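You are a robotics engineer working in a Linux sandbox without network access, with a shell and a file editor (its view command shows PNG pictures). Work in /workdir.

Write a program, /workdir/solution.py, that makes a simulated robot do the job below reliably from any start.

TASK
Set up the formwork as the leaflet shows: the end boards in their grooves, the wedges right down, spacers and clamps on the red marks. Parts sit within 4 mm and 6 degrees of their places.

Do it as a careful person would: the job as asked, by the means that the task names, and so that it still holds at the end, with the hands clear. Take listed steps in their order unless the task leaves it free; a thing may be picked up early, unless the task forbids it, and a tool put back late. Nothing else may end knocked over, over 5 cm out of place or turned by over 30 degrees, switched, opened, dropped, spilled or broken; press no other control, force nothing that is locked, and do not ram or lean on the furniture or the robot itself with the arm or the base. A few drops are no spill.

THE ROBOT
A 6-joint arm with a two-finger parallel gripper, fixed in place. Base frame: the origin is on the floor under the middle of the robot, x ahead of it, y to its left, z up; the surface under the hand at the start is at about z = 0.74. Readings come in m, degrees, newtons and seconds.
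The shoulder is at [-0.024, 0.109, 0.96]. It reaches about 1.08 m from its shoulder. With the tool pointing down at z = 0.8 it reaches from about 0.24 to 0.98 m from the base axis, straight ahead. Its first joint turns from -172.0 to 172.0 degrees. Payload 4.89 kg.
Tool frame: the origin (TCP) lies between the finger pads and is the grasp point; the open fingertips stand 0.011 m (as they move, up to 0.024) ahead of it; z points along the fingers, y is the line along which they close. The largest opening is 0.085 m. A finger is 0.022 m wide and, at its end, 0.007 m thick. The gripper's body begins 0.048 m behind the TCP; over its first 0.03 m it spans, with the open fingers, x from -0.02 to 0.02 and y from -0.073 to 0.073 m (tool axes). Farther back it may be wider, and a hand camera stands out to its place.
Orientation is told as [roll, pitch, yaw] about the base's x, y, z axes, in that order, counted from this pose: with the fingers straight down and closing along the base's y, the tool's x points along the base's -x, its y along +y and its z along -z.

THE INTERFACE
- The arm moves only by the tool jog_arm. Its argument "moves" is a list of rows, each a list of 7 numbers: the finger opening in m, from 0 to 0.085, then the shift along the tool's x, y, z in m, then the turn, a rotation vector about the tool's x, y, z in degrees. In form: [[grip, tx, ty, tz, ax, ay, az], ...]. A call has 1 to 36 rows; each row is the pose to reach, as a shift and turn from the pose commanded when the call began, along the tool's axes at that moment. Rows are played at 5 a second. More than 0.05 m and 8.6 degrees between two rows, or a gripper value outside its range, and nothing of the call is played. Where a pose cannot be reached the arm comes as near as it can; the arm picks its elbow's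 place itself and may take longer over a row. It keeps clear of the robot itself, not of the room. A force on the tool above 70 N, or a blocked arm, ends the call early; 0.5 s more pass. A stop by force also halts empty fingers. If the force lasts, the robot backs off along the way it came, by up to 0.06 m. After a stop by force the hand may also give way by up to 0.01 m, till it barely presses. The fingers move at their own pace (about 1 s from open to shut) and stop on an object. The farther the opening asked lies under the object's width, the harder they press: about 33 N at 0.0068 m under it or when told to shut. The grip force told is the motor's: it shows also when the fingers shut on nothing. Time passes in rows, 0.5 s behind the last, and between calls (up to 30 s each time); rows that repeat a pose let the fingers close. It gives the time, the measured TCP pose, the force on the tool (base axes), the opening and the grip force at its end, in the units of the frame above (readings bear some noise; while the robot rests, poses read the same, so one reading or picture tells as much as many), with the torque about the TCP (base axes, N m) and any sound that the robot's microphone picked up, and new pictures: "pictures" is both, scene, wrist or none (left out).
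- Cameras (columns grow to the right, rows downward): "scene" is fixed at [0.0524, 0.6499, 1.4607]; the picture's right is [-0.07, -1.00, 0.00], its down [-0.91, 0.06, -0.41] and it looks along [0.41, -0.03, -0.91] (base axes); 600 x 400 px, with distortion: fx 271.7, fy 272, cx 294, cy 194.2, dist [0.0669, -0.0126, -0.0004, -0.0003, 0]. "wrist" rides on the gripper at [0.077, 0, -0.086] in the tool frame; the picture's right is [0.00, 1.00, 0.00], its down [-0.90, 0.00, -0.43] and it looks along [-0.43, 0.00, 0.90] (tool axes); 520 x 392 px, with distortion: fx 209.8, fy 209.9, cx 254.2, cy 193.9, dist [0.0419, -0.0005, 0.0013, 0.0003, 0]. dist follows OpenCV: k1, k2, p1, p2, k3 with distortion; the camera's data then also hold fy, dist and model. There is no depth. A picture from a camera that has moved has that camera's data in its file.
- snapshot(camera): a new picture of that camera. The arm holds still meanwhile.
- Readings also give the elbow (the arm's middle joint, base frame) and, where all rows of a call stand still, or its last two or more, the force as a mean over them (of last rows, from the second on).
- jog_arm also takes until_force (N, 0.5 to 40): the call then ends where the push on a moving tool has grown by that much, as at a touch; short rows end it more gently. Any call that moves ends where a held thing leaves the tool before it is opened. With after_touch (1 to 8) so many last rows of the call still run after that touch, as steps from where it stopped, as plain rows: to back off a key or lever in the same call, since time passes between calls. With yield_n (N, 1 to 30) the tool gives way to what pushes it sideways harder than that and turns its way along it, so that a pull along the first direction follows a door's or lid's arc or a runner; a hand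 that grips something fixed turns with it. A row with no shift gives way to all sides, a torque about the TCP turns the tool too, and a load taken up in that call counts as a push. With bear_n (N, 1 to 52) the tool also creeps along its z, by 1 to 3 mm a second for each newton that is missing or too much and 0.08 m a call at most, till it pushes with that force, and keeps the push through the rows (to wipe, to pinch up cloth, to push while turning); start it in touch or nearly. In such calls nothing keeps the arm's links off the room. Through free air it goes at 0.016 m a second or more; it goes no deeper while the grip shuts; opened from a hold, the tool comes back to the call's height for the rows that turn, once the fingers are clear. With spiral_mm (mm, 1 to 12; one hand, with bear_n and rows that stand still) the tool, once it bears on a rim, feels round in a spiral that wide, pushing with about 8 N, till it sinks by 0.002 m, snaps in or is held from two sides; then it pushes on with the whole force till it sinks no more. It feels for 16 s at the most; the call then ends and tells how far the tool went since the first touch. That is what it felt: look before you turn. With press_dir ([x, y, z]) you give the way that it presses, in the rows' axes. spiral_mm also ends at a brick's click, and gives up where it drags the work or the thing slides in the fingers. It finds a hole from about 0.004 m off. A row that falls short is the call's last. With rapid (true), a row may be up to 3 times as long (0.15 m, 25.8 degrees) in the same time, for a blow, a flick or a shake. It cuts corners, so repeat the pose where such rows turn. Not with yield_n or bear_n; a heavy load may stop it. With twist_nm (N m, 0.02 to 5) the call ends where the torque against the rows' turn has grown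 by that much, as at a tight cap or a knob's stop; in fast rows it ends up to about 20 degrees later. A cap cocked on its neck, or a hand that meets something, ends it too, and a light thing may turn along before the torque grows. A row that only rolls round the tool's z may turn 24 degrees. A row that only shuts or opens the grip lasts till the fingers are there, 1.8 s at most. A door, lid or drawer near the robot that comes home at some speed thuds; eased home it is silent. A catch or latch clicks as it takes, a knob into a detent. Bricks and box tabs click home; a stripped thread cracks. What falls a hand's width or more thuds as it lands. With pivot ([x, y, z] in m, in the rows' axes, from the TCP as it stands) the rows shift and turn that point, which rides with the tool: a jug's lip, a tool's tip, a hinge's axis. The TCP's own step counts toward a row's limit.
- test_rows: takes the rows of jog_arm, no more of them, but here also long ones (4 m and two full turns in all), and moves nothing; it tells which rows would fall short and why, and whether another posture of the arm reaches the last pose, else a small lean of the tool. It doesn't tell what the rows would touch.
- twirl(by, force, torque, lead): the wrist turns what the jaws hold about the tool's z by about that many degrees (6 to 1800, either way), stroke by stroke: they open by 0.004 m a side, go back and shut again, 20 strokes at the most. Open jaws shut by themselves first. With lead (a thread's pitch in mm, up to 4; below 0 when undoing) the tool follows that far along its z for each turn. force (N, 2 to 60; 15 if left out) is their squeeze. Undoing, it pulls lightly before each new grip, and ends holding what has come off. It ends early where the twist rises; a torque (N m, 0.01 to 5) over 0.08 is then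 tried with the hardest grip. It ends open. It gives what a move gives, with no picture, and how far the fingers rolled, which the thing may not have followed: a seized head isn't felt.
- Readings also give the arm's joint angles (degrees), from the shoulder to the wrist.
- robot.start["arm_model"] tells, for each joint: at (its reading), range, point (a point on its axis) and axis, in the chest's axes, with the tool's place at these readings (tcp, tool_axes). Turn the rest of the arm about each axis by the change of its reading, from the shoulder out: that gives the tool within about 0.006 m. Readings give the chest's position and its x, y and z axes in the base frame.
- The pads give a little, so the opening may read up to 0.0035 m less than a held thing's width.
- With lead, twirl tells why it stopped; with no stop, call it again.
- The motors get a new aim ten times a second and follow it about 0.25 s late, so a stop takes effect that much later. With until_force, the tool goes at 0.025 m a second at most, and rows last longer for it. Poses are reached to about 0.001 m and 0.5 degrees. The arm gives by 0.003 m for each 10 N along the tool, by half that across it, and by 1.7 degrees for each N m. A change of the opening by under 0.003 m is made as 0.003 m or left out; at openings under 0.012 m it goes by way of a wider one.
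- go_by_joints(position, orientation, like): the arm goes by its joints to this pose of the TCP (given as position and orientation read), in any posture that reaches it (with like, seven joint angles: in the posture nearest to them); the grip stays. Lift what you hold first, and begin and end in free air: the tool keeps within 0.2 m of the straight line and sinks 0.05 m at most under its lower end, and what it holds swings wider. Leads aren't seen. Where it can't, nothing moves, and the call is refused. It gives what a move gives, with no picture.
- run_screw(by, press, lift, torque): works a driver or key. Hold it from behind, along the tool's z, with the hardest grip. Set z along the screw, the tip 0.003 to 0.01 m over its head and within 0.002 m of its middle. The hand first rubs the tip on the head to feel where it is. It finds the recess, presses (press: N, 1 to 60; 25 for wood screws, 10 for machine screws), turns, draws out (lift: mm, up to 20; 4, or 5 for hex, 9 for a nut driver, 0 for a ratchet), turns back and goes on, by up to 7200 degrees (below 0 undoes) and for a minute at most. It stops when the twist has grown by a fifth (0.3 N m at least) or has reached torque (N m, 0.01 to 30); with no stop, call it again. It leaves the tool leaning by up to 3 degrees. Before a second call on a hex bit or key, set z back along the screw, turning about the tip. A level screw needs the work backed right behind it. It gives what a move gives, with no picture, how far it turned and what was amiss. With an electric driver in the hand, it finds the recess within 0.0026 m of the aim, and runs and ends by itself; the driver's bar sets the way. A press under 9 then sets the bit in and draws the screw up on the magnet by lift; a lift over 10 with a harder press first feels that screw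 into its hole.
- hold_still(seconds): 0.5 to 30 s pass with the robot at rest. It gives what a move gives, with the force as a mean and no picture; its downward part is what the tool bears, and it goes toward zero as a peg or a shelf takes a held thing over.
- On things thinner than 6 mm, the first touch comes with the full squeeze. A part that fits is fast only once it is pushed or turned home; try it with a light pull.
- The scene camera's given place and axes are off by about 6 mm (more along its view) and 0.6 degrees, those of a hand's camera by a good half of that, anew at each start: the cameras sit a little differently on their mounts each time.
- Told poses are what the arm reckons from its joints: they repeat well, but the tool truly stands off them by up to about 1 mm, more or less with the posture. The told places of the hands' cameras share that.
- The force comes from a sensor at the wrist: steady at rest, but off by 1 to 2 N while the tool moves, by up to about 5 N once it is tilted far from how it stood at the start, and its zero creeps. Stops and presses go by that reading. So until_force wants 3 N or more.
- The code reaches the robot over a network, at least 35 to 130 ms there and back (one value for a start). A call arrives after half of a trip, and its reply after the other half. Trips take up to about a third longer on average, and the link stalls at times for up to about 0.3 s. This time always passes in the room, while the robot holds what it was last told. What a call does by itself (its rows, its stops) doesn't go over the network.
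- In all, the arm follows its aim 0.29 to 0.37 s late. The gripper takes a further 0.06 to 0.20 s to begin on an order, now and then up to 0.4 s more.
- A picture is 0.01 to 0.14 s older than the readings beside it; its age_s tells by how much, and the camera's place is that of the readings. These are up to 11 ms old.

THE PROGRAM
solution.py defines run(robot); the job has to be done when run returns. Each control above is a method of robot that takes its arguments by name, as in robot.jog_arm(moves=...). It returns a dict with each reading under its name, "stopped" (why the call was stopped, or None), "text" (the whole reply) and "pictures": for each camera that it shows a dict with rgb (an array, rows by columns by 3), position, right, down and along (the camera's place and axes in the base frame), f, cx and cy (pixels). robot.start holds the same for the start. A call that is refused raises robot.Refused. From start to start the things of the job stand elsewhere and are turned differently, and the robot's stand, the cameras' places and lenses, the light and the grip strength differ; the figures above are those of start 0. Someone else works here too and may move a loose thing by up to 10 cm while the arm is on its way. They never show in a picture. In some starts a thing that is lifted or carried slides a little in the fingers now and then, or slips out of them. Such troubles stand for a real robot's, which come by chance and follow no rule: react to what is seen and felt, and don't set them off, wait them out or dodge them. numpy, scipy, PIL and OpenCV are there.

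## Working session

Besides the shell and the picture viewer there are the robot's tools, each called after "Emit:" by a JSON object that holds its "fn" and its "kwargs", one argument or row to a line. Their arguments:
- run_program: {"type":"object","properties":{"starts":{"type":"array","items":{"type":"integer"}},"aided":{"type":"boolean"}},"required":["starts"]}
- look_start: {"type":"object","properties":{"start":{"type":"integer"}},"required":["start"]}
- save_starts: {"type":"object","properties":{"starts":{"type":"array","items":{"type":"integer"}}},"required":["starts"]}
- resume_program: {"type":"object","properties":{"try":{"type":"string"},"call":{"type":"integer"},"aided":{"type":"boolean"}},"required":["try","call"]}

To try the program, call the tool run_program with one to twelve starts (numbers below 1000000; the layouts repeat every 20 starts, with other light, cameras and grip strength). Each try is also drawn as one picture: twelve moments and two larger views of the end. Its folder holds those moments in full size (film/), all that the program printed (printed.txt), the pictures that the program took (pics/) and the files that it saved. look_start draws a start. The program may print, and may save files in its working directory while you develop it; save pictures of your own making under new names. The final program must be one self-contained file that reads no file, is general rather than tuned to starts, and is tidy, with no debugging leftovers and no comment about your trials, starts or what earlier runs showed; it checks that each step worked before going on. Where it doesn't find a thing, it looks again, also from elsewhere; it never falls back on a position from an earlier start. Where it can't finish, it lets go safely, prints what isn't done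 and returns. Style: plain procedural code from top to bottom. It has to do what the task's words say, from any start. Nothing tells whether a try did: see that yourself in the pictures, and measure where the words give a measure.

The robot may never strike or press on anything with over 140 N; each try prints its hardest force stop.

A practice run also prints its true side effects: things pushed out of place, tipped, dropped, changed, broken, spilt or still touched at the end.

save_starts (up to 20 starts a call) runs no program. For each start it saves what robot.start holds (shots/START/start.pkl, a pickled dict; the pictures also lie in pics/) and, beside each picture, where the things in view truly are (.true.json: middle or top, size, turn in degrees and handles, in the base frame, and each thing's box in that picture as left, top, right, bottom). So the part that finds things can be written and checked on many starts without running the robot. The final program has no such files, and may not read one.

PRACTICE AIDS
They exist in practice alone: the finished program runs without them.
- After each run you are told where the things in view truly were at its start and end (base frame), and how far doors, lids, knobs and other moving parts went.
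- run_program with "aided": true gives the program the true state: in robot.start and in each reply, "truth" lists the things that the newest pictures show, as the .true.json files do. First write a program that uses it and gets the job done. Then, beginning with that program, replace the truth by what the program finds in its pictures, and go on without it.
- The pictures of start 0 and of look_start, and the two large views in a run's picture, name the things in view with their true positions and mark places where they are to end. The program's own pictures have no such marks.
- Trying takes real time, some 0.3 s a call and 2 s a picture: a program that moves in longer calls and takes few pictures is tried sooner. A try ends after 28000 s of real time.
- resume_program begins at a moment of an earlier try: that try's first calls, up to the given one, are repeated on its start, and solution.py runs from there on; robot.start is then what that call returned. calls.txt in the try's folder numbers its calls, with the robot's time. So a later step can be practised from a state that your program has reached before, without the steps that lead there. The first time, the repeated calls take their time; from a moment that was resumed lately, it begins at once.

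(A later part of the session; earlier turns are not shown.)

View /workdir/v/a.png

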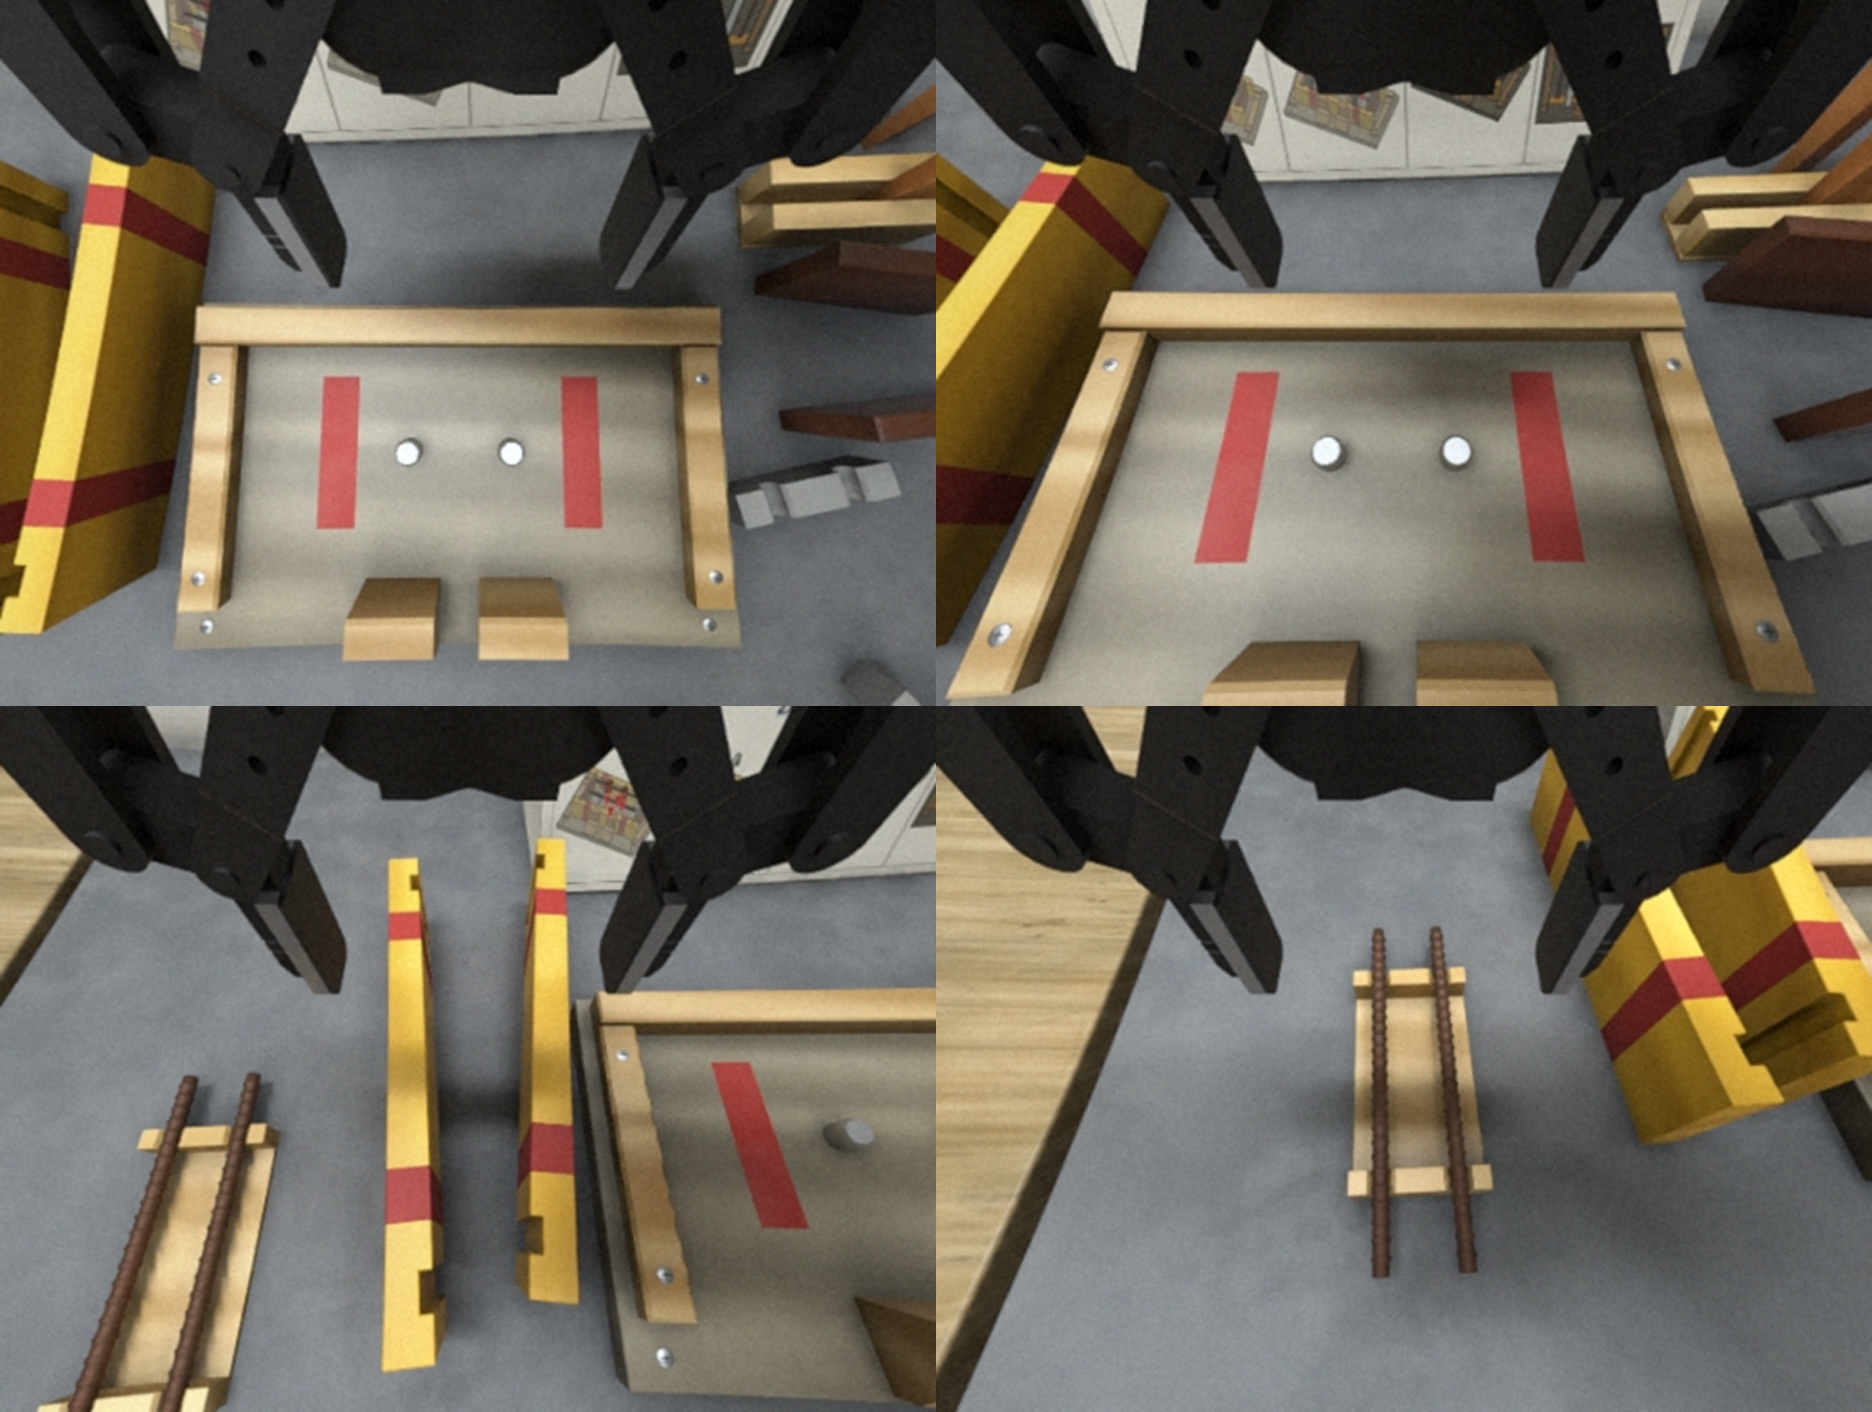

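View /workdir/v/b.png

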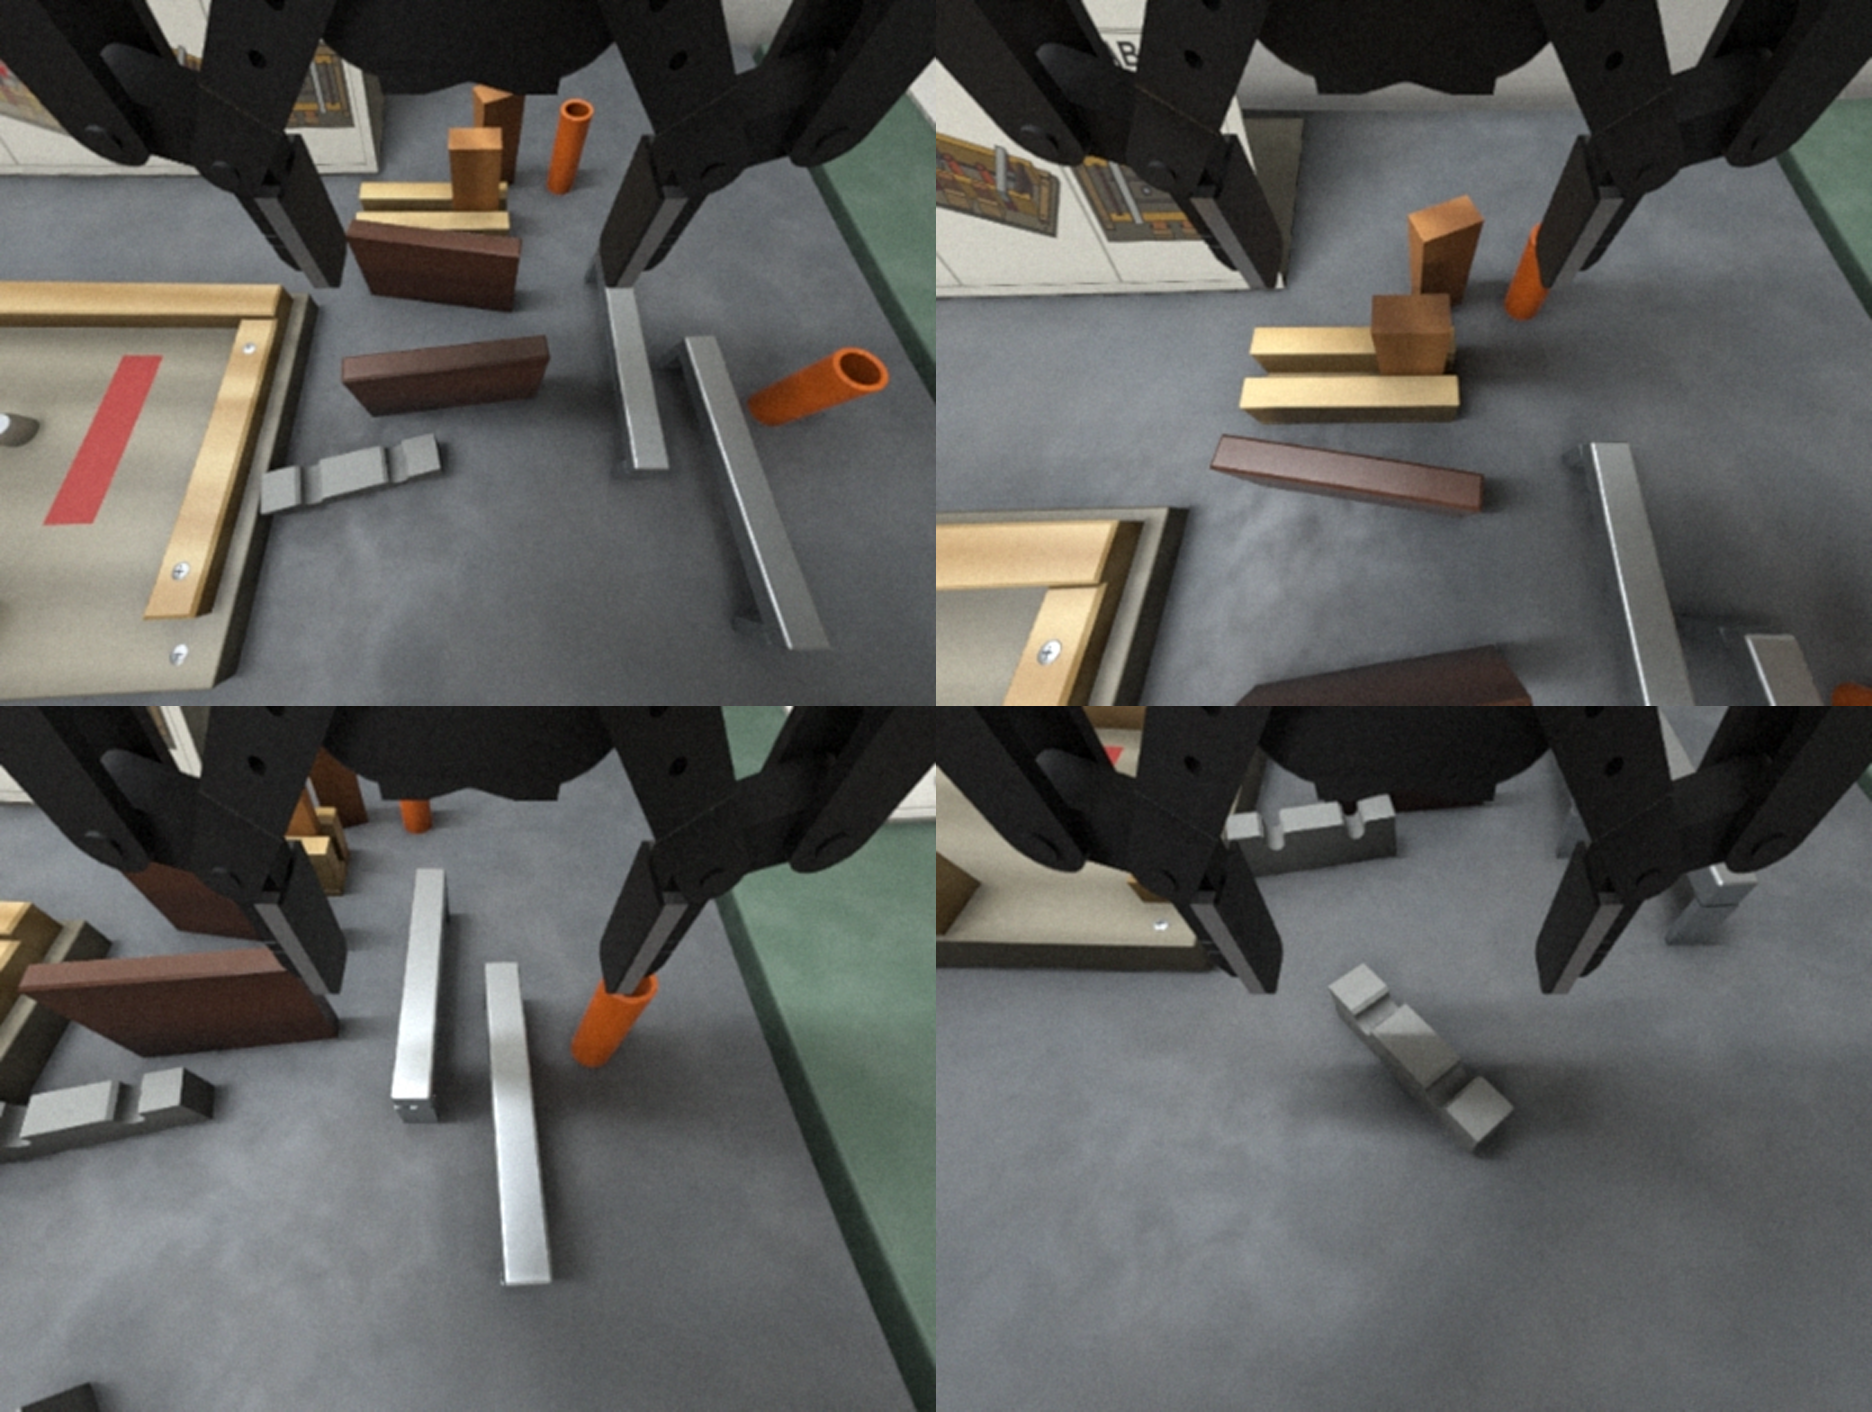

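```bash
cd /workdir; cat > explore_base.py <<'EOF'
import numpy as np, cv2, json, pickle
from scipy.spatial.transform import Rotation as Rot
R0=np.diag([-1.,1,-1])
def Rof(o): return Rot.from_euler('xyz',o,degrees=True).as_matrix()@R0
def oof(R): return Rot.from_matrix(R@R0.T).as_euler('xyz',degrees=True)
S={}; LOG=[]
def init(robot):
    s=robot.start
    S.update(p=np.array(s['position']),o=np.array(s['orientation'],float),robot=robot,g=0.085)
    LOG.append(s)
def go(p,o,g=None,pictures=None,**kw):
    g=S['g'] if g is None else g
    p=np.array(p,float); o=np.array(o,float); Rc=Rof(S['o'])
    n=int(max(2,np.ceil(np.linalg.norm(p-S['p'])/0.04),np.ceil(np.linalg.norm(o-S['o'])/7.5)))
    if n>33:
        go((p+S['p'])/2,(o+S['o'])/2,g); return go(p,o,g,pictures,**kw)
    rows=[]
    for k in list(range(1,n+1))+[n,n]:
        pk=S['p']+(p-S['p'])*k/n; Rk=Rof(S['o']+(o-S['o'])*k/n)
        rows.append([g,*(Rc.T@(pk-S['p'])),*Rot.from_matrix(Rc.T@Rk).as_rotvec(degrees=True)])
    if pictures: kw['pictures']=pictures
    r=S['robot'].jog_arm(moves=[[float(x) for x in q] for q in rows],**kw)
    S['p']=p;S['o']=o;S['g']=g
    err=np.linalg.norm(np.array(r['position'])-p)
    if err>0.002 or r['stopped']: print('goal',p.round(4),o,'->',r['position'],r['orientation'],r['stopped'])
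    if pictures: LOG.append(r)
    return r
def look(target,dist,o,safe=0.95):
    R=Rof(o); al=R@np.array([-0.43,0,0.9025]); cam=np.array(target)-dist*al
    p=cam-R@np.array([0.077,0,-0.086])
    if S['p'][2]<safe: go([*S['p'][:2],safe],S['o'])
    if p[2]<safe: go([*p[:2],safe],o)
    return go(p,o,pictures='wrist')
def done():
    pickle.dump(LOG,open('log.pkl','wb'))
EOF
cat explore_base.py > solution.py; cat >> solution.py <<'EOF'
def run(robot):
    init(robot)
    c=np.array([0.615,-0.075,0.76])
    for yaw in (0,-90,-170,90):
        look(c,0.27,[0,15,yaw])
        look(c,0.25,[0,-15,yaw]) if yaw!=-170 else None
    # blocks from the sides
    look([0.53,-0.08,0.77],0.17,[0,-15,90],0.9)
    look([0.53,-0.08,0.77],0.17,[0,-15,-90],0.9)
    look([0.53,-0.08,0.77],0.16,[0,0,-160],0.9)
    # spacer
    for yaw in (51,-39,-129):
        look([0.367,-0.351,0.753],0.16,[0,-30,yaw],0.88)
    look([0.367,-0.351,0.753],0.16,[0,10,-129],0.88)
    # pipe
    look([0.422,-0.509,0.79],0.16,[0,15,0],0.9)
    look([0.422,-0.509,0.775],0.17,[0,-30,0],0.9)
    # clamp
    look([0.663,-0.569,0.76],0.18,[0,-38,94],0.9)
    look([0.59,-0.575,0.76],0.15,[0,-42,94],0.9)
    look([0.663,-0.569,0.76],0.2,[0,-20,50],0.9)
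    look([0.663,-0.569,0.76],0.2,[0,15,4],0.9)
    # wedge
    look([0.788,-0.431,0.79],0.17,[0,-25,85],0.92)
    look([0.788,-0.431,0.79],0.17,[0,-10,40],0.92)
    look([0.788,-0.41,0.79],0.18,[0,10,-5],0.92)
    look([0.747,-0.252,0.785],0.17,[0,-20,-60],0.92)
    look([0.747,-0.252,0.785],0.17,[0,-20,30],0.92)
    look([0.747,-0.252,0.785],0.17,[0,-20,-110],0.92)
    # side boards and rack
    look([0.62,0.18,0.8],0.24,[0,15,90])
    look([0.62,0.18,0.8],0.24,[0,15,0])
    look([0.5,0.18,0.8],0.16,[0,10,0],0.92)
    look([0.545,0.342,0.757],0.18,[0,10,105],0.9)
    look([0.545,0.342,0.757],0.22,[0,-25,15],0.9)
    look([0.545,0.342,0.757],0.2,[0,-20,-75],0.9)
    go([0.4,0.0,1.0],[0,0,0],pictures='wrist')
    for g in (0.07,0.055,0.04,0.03,0.02,0.01,0.0):
        go([0.4,0.0,1.0],[0,0,0],g=g); r=go([0.4,0.0,1.0],[0,0,0],pictures='wrist'); print(g,r['width'],r['grip_force'])
    done()
EOF
```

```text
(no output)
```

Emit:
{"fn": "run_program", "kwargs": {
  "starts": [1],
  "aided": true
}}

```text
start 1: the program ran to its end; ended at 230 s after 110 calls; force stops 0; side effects: none; picture: runs/004_start1/film.png
truly, at the start (base frame, m): side board middle [0.599, 0.136, 0.775], turned 169.0 degrees; end board middle [0.551, -0.335, 0.775], turned 3.0 degrees; oak wedge middle [0.747, -0.252, 0.782], turned 30.0 degrees; bar spacer middle [0.367, -0.351, 0.753], turned -39.0 degrees; reinforcing bar middle [0.54, 0.362, 0.757], turned -75.0 degrees; duct pipe middle [0.811, -0.287, 0.775], turned 147.0 degrees; form clamp middle [0.63, -0.473, 0.761], turned -83.0 degrees; side board middle [0.641, 0.229, 0.775], turned 3.0 degrees; end board middle [0.68, -0.333, 0.775], turned -6.0 degrees; oak wedge middle [0.788, -0.431, 0.788],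 turned -95.0 degrees; bar spacer middle [0.491, -0.296, 0.753], turned -66.0 degrees; reinforcing bar middle [0.55, 0.322, 0.757], turned -75.0 degrees; duct pipe middle [0.422, -0.509, 0.775], turned -42.0 degrees; form clamp middle [0.663, -0.569, 0.761], turned -86.0 degrees; wedge stand middle [0.791, -0.397, 0.758], turned -95.0 degrees
truly, at the end (base frame, m): side board middle [0.599, 0.136, 0.775], turned 169.0 degrees; end board middle [0.551, -0.335, 0.775], turned 3.0 degrees; oak wedge middle [0.747, -0.252, 0.782], turned 30.0 degrees; bar spacer middle [0.367, -0.351, 0.753], turned -39.0 degrees; reinforcing bar middle [0.54, 0.362, 0.757], turned -75.0 degrees; duct pipe middle [0.811, -0.287, 0.775], turned 147.0 degrees; form clamp middle [0.63, -0.473, 0.761], turned -83.0 degrees; side board middle [0.641, 0.229, 0.775], turned 3.0 degrees; end board middle [0.68, -0.333, 0.775], turned -6.0 degrees; oak wedge middle [0.788, -0.431, 0.788], turned -95.0 degrees; bar spacer middle [0.491, -0.296, 0.753], turned -66.0 degrees; reinforcing bar middle [0.55, 0.322, 0.757], turned -75.0 degrees; duct pipe middle [0.422, -0.509, 0.775], turned -42.0 degrees; form clamp middle [0.663, -0.569, 0.761], turned -86.0 degrees; bar rack middle [0.545, 0.342, 0.75], turned -75.0 degrees; leaflet middle [0.944, 0.038, 0.873], turned -84.0 degrees
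285 0.18   0.9329] [ 0. 15.  0.] -> [0.8211, 0.1711, 0.9039] [-1.9, 13.8, -18.4] None
goal [0.5182 0.18   0.92  ] [ 0. 10.  0.] -> [0.7156, 0.205, 0.8889] [-1.9, 8.7, -18.5] None
goal [0.5182 0.18   0.8561] [ 0. 10.  0.] -> [0.7161, 0.2024, 0.8252] [-1.9, 8.7, -18.5] None
goal [0.5182 0.18   0.9   ] [ 0. 10.  0.] -> [0.716, 0.2041, 0.8691] [-1.9, 8.7, -18.5] None
goal [0.5417 0.3544 0.9   ] [  0.  10. 105.] -> [0.7926, 0.3626, 0.8641] [-0.8, 12.1, 86.6] None
goal [0.5417 0.3544 0.8324] [  0.  10. 105.] -> [0.7931, 0.3599, 0.7965] [-0.8, 12.1, 86.6] None
goal [0.5417 0.3544 0.9   ] [  0.  10. 105.] -> [0.7922, 0.3621, 0.8637] [-0.8, 12.1, 86.6] None
goal [0.4836 0.3256 0.9   ] [  0. -25.  15.] -> [0.7285, 0.3533, 0.8642] [-2.3, -25.7, -2.1] None
goal [0.4836 0.3256 0.8516] [  0. -25.  15.] -> [0.7292, 0.3509, 0.8156] [-2.3, -25.7, -2.1] None
goal [0.4836 0.3256 0.9   ] [  0. -25.  15.] -> [0.7285, 0.3532, 0.8642] [-2.3, -25.7, -2.1] None
goal [0.5344 0.3814 0.9   ] [  0. -20. -75.] -> [0.794, 0.3901, 0.8632] [0.8, -22.1, -93.5] None
goal [0.5344 0.3814 0.8427] [  0. -20. -75.] -> [0.7945, 0.388, 0.8054] [0.8, -22.1, -93.5] None
goal [0.4 0.  1. ] [0. 0. 0.] -> [0.5472, 0.0733, 0.9722] [-1.6, -1.1, -18.2] None
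goal [0.4 0.  1. ] [0. 0. 0.] -> [0.5472, 0.0734, 0.9722] [-1.6, -1.1, -18.2] None
goal [0.4 0.  1. ] [0. 0. 0.] -> [0.5472, 0.0734, 0.9722] [-1.6, -1.1, -18.2] None
0.07 0.0705 0.0
goal [0.4 0.  1. ] [0. 0. 0.] -> [0.5472, 0.0734, 0.9722] [-1.6, -1.1, -18.2] None
goal [0.4 0.  1. ] [0. 0. 0.] -> [0.5472, 0.0734, 0.9722] [-1.6, -1.1, -18.2] None
0.055 0.0551 0.0
goal [0.4 0.  1. ] [0. 0. 0.] -> [0.5472, 0.0734, 0.9722] [-1.6, -1.1, -18.2] None
goal [0.4 0.  1. ] [0. 0. 0.] -> [0.5472, 0.0734, 0.9722] [-1.6, -1.1, -18.2] None
0.04 0.0405 0.1
goal [0.4 0.  1. ] [0. 0. 0.] -> [0.5472, 0.0734, 0.9722] [-1.6, -1.1, -18.2] None
goal [0.4 0.  1. ] [0. 0. 0.] -> [0.5472, 0.0734, 0.9722] [-1.6, -1.1, -18.2] None
0.03 0.0305 0.1
goal [0.4 0.  1. ] [0. 0. 0.] -> [0.5472, 0.0734, 0.9722] [-1.6, -1.1, -18.2] None
goal [0.4 0.  1. ] [0. 0. 0.] -> [0.5472, 0.0734, 0.9722] [-1.6, -1.1, -18.2] None
0.02 0.0205 0.1
goal [0.4 0.  1. ] [0. 0. 0.] -> [0.5472, 0.0734, 0.9722] [-1.6, -1.1, -18.2] None
goal [0.4 0.  1. ] [0. 0. 0.] -> [0.5472, 0.0734, 0.9722] [-1.6, -1.1, -18.2] None
0.01 0.0105 0.1
goal [0.4 0.  1. ] [0. 0. 0.] -> [0.5472, 0.0734, 0.9722] [-1.6, -1.1, -18.2] None
goal [0.4 0.  1. ] [0. 0. 0.] -> [0.5472, 0.0734, 0.9722] [-1.6, -1.1, -18.2] None
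0.0 0.0 28.7
```

```bash
cd /workdir; head -12 runs/004_start1/printed.txt; ls runs/004_start1; python3 -c "
import pickle
L=pickle.load(open('runs/004_start1/log.pkl','rb'))
for i,r in enumerate(L): print(i,r['position'],r['orientation'],r['joint angles'],r.get('joints allow a turn about the tool\'s z of'))
print(L[1].keys())
"
```

```text
goal [ 0.6663 -0.6163  0.9   ] [  0. -38.  94.] -> [0.6092, -0.5939, 0.9001] [-0.1, -36.3, 74.5] None
goal [ 0.6663 -0.6163  0.82  ] [  0. -38.  94.] -> [0.6083, -0.5961, 0.82] [-0.1, -36.4, 74.5] None
goal [ 0.6663 -0.6163  0.9   ] [  0. -38.  94.] -> [0.609, -0.5941, 0.8999] [-0.1, -36.4, 74.5] None
goal [ 0.5917 -0.5987  0.9   ] [  0. -42.  94.] -> [0.5443, -0.5523, 0.8995] [0.2, -40.3, 74.4] None
goal [ 0.5917 -0.5987  0.8051] [  0. -42.  94.] -> [0.5432, -0.5556, 0.8044] [0.2, -40.3, 74.4] None
goal [ 0.5917 -0.5987  0.9   ] [  0. -42.  94.] -> [0.5443, -0.5527, 0.9002] [0.2, -40.3, 74.4] None
goal [ 0.6368 -0.6002  0.9   ] [  0. -20.  50.] -> [0.5863, -0.5693, 0.8995] [-1.1, -18.9, 31.0] None
goal [ 0.6368 -0.6002  0.8457] [  0. -20.  50.] -> [0.586, -0.5712, 0.8451] [-1.1, -18.9, 31.0] None
goal [ 0.6368 -0.6002  0.9   ] [  0. -20.  50.] -> [0.586, -0.5694, 0.8994] [-1.1, -18.9, 31.0] None
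goal [ 0.6787 -0.5679  0.9   ] [ 0. 15.  4.] -> [0.6366, -0.5528, 0.899] [-1.7, 15.2, -15.9] None
goal [ 0.6787 -0.5679  0.8536] [ 0. 15.  4.] -> [0.636, -0.554, 0.852] [-1.7, 15.2, -15.9] None
goal [ 0.6787 -0.5679  0.92  ] [ 0. 15.  4.] -> [0.6369, -0.5521, 0.9189] [-1.7, 15.2, -15.9] None
calls.txt
film
film.png
log.pkl
pics
printed.txt
solution.py
0 [0.5841, -0.1741, 1.0535] [0.0, 0.0, 0.1] [-32.4, 7.2, 0.0, 95.5, 102.7, 90.0, -32.5] None
1 [0.6179, -0.0755, 0.923] [0.0, 14.9, -0.1] [-19.3, 22.3, 0.0, 93.8, 102.0, 94.9, -18.6] [190.0, -150.0]
2 [0.5495, -0.0753, 0.8866] [-0.2, -14.9, -0.1] [-27.9, 6.2, 0.0, 130.4, 149.9, 83.3, -27.0] [200.0, -140.0]
3 [0.6149, -0.0782, 0.9229] [0.1, 15.1, -90.0] [-27.9, 16.3, 0.0, 104.2, 113.4, 76.6, 61.3] [110.0, -230.0]
4 [0.615, -0.0098, 0.887] [-0.1, -15.1, -90.1] [-8.4, 18.7, 0.0, 110.1, 130.9, 105.0, 81.4] [90.0, -250.0]
5 [0.6121, -0.0755, 0.9226] [0.0, 15.0, -170.0] [-25.6, 10.1, 0.0, 118.2, 140.6, 81.3, 145.4] [30.0, -320.0]
6 [0.615, -0.0723, 0.9224] [0.2, 15.1, 90.0] [-14.9, 15.7, 0.0, 108.4, 127.8, 104.7, -105.4] [280.0, -70.0]
7 [0.6143, -0.1408, 0.8867] [0.1, -15.1, 89.7] [-33.3, 21.1, 0.0, 103.3, 116.0, 77.4, -123.9] [300.0, -50.0]
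8 [0.5295, -0.0937, 0.8364] [0.1, -15.1, 89.7] [-34.2, 14.9, 0.0, 121.9, 128.1, 77.6, -124.8] [300.0, -50.0]
9 [0.5301, -0.0666, 0.8362] [0.0, -14.9, -90.2] [-17.1, 14.9, 0.0, 127.0, 146.4, 104.3, 72.6] [100.0, -240.0]
10 [0.5223, -0.0829, 0.828] [-0.1, -0.3, -160.1] [-26.7, 13.8, 0.0, 126.6, 140.1, 90.1, 133.4] [40.0, -300.0]
11 [0.3523, -0.3677, 0.8079] [0.0, -29.9, 50.9] [-80.1, 20.8, 0.0, 120.2, 120.3, 67.9, -135.1] [310.0, -40.0]
12 [0.349, -0.337, 0.8082] [0.2, -30.2, -39.2] [-77.7, 18.9, 0.0, 151.2, 194.5, 71.6, -34.5] [210.0, -140.0]
13 [0.3798, -0.3336, 0.808] [0.0, -30.0, -129.1] [-48.0, 21.9, 0.0, 129.9, 157.0, 119.6, 79.8] [90.0, -250.0]
14 [0.3552, -0.3653, 0.8093] [0.0, 9.9, -128.9] [-72.1, 16.6, 0.0, 125.7, 136.9, 81.7, 56.4] [110.0, -230.0]
15 [0.4446, -0.5091, 0.8444] [0.1, 15.0, -0.2] [-60.1, 34.5, 0.0, 89.5, 116.2, 102.9, -59.0] [230.0, -110.0]
16 [0.3909, -0.509, 0.8357] [0.1, -30.1, -0.3] [-81.7, 26.2, 0.0, 114.9, 145.9, 60.3, -80.1] [250.0, -90.0]
17 [0.6083, -0.5961, 0.82] [-0.1, -36.4, 74.5] [-63.9, 72.3, 0.0, 21.4, 64.9, 66.7, -144.4] [320.0, -30.0]
18 [0.5432, -0.5556, 0.8044] [0.2, -40.3, 74.4] [-67.2, 60.2, 0.0, 48.7, 75.1, 66.5, -148.9] [320.0, -20.0]
19 [0.586, -0.5712, 0.8451] [-1.1, -18.9, 31.0] [-63.2, 45.3, 0.0, 72.8, 117.8, 71.1, -94.1] [270.0, -80.0]
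20 [0.636, -0.554, 0.852] [-1.7, 15.2, -15.9] [-50.5, 58.0, 0.0, 43.7, 90.1, 100.0, -33.8] [200.0, -140.0]
21 [0.7741, -0.4842, 0.848] [-0.3, -23.2, 65.6] [-49.0, 65.1, 0.0, 32.5, 87.7, 68.8, -116.4] [290.0, -50.0]
22 [0.7773, -0.4642, 0.8521] [-1.5, -9.1, 20.7] [-44.1, 54.3, 0.0, 54.4, 114.0, 82.5, -64.3] [240.0, -110.0]
23 [0.801, -0.446, 0.859] [-1.6, 8.5, -23.3] [-38.9, 69.8, 0.0, 19.5, 81.4, 93.8, -15.4] [190.0, -160.0]
24 [0.7961, -0.26, 0.8364] [0.2, -22.2, -78.2] [-23.9, 45.5, 0.0, 78.7, 137.8, 107.7, 52.1] [120.0, -220.0]
25 [0.781, -0.2831, 0.8373] [-2.2, -20.0, 12.5] [-35.6, 41.6, 0.0, 86.0, 142.9, 76.8, -46.0] [220.0, -130.0]
26 [0.8119, -0.2636, 0.8364] [1.7, -21.4, -128.6] [-22.7, 54.5, 0.0, 56.1, 106.2, 111.1, 106.3] [60.0, -280.0]
27 [0.8154, 0.1814, 0.9042] [-0.9, 16.8, 71.7] [8.4, 49.1, 0.0, 54.2, 96.4, 105.4, -62.5] [230.0, -110.0]
28 [0.8211, 0.1711, 0.9039] [-1.9, 13.8, -18.4] [1.8, 52.7, 0.0, 45.5, 84.5, 87.0, 19.7] [150.0, -190.0]
29 [0.7161, 0.2024, 0.8252] [-1.9, 8.7, -18.5] [5.3, 40.4, 0.0, 81.0, 112.6, 88.2, 23.5] [150.0, -190.0]
30 [0.7931, 0.3599, 0.7965] [-0.8, 12.1, 86.6] [20.1, 58.7, 0.0, 52.2, 106.8, 101.4, -66.2] [240.0, -100.0]
31 [0.7292, 0.3509, 0.8156] [-2.3, -25.7, -2.1] [21.3, 42.9, 0.0, 92.1, 157.9, 102.0, 21.5] [150.0, -190.0]
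32 [0.7945, 0.388, 0.8054] [0.8, -22.1, -93.5] [24.3, 65.8, 0.0, 37.0, 92.8, 109.8, 119.4] [50.0, -290.0]
33 [0.5472, 0.0733, 0.9722] [-1.6, -1.1, -18.2] [-6.3, 2.8, 0.0, 113.2, 116.7, 91.8, 11.9] [160.0, -180.0]
34 [0.5472, 0.0734, 0.9722] [-1.6, -1.1, -18.2] [-6.3, 2.8, 0.0, 113.2, 116.7, 91.8, 11.9] [160.0, -180.0]
35 [0.5472, 0.0734, 0.9722] [-1.6, -1.1, -18.2] [-6.3, 2.8, 0.0, 113.2, 116.7, 91.8, 11.9] [160.0, -180.0]
36 [0.5472, 0.0734, 0.9722] [-1.6, -1.1, -18.2] [-6.3, 2.8, 0.0, 113.2, 116.7, 91.8, 11.9] [160.0, -180.0]
37 [0.5472, 0.0734, 0.9722] [-1.6, -1.1, -18.2] [-6.3, 2.8, 0.0, 113.2, 116.7, 91.8, 11.9] [160.0, -180.0]
38 [0.5472, 0.0734, 0.9722] [-1.6, -1.1, -18.2] [-6.3, 2.8, 0.0, 113.2, 116.7, 91.8, 11.9] [160.0, -180.0]
39 [0.5472, 0.0734, 0.9722] [-1.6, -1.1, -18.2] [-6.3, 2.8, 0.0, 113.2, 116.7, 91.8, 11.9] [160.0, -180.0]
40 [0.5472, 0.0734, 0.9722] [-1.6, -1.1, -18.2] [-6.3, 2.8, 0.0, 113.2, 116.7, 91.8, 11.9] [160.0, -180.0]
dict_keys(['stopped', 'text', 'clock', 'position', 'orientation', 'force', 'mean force', 'ft_torque', 'width', 'grip_force', 'joint angles', 'elbow', "joints allow a turn about the tool's z of", 'chest position', 'chest axes', 'truth', 'pictures'])
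```

```bash
cd /workdir; cat > show.py <<'EOF'
import pickle,cv2,numpy as np,sys
def grid(ims,cols,name,scale=1.0):
    ims=[cv2.resize(i,None,fx=scale,fy=scale,interpolation=cv2.INTER_CUBIC) if scale!=1 else i for i in ims]
    while len(ims)%cols: ims.append(np.zeros_like(ims[0]))
    cv2.imwrite(name,np.vstack([np.hstack(ims[i:i+cols]) for i in range(0,len(ims),cols)]))
def lab(im,t):
    im=np.ascontiguousarray(im); cv2.putText(im,str(t),(5,20),0,0.6,(0,255,0),2); return im
if __name__=='__main__':
    L=pickle.load(open(sys.argv[1],'rb')); ids=[int(x) for x in sys.argv[4].split(',')]
    grid([lab(L[i]['pictures']['wrist']['rgb'][::-1,::-1,::-1][60:,60:460].copy(),i) for i in ids],int(sys.argv[2]),'v/a.png',float(sys.argv[3]))
EOF
python3 show.py runs/004_start1/log.pkl 3 1.55 8,9,10,11,12,14,17,18,19
```

```text
(no output)
```

View /workdir/v/a.png

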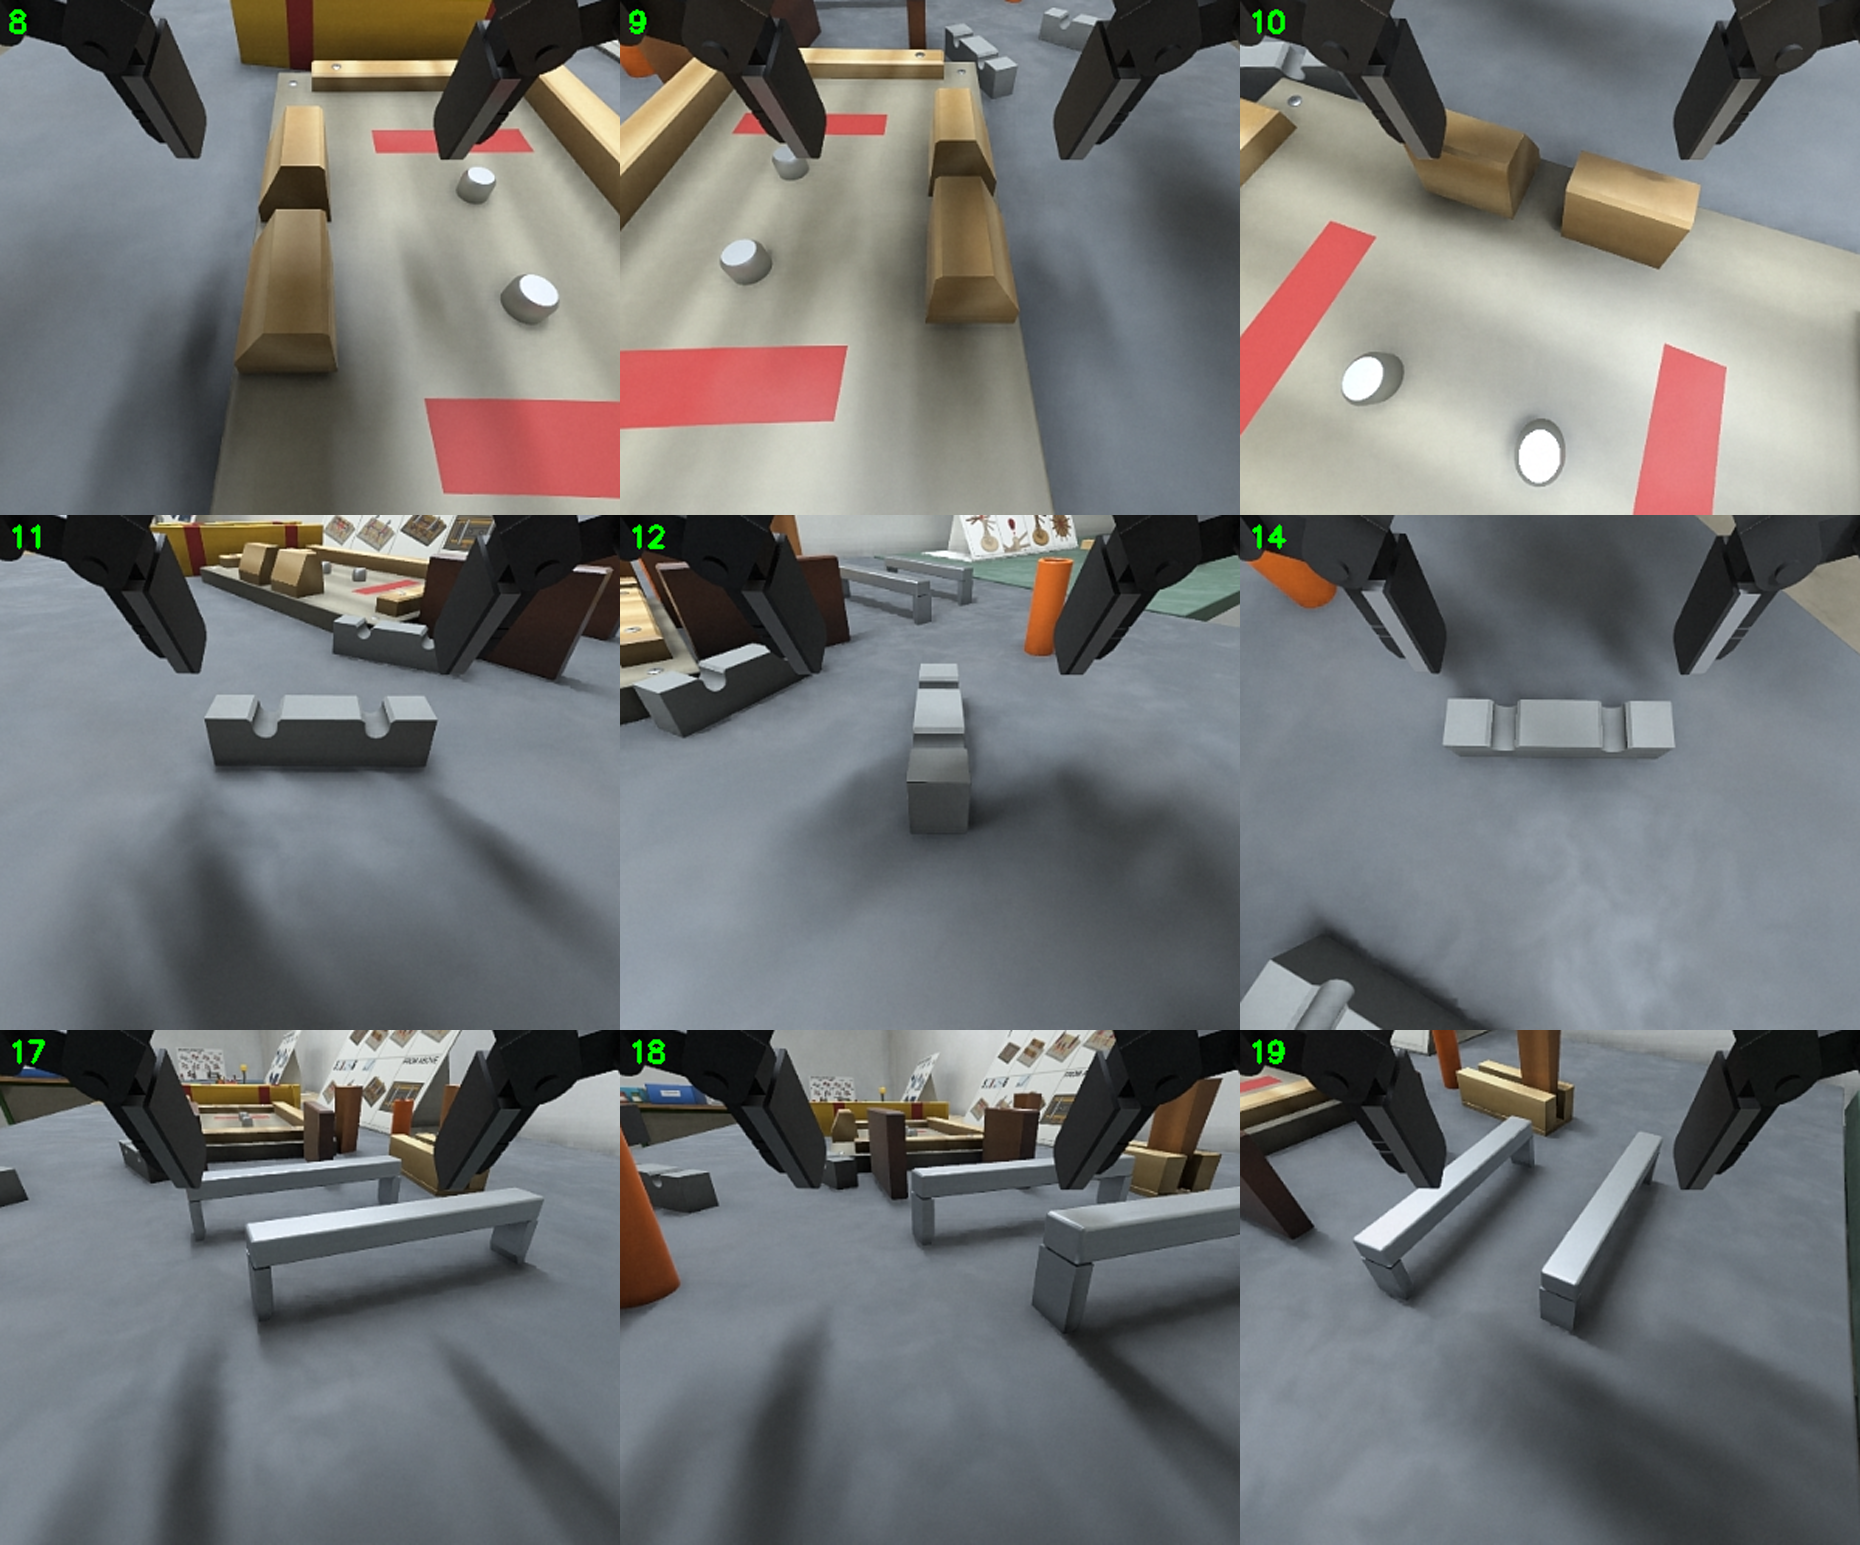

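```bash
cd /workdir; python3 show.py runs/004_start1/log.pkl 3 1.55 21,22,23,24,25,26,15,29,39
```

```text
(no output)
```

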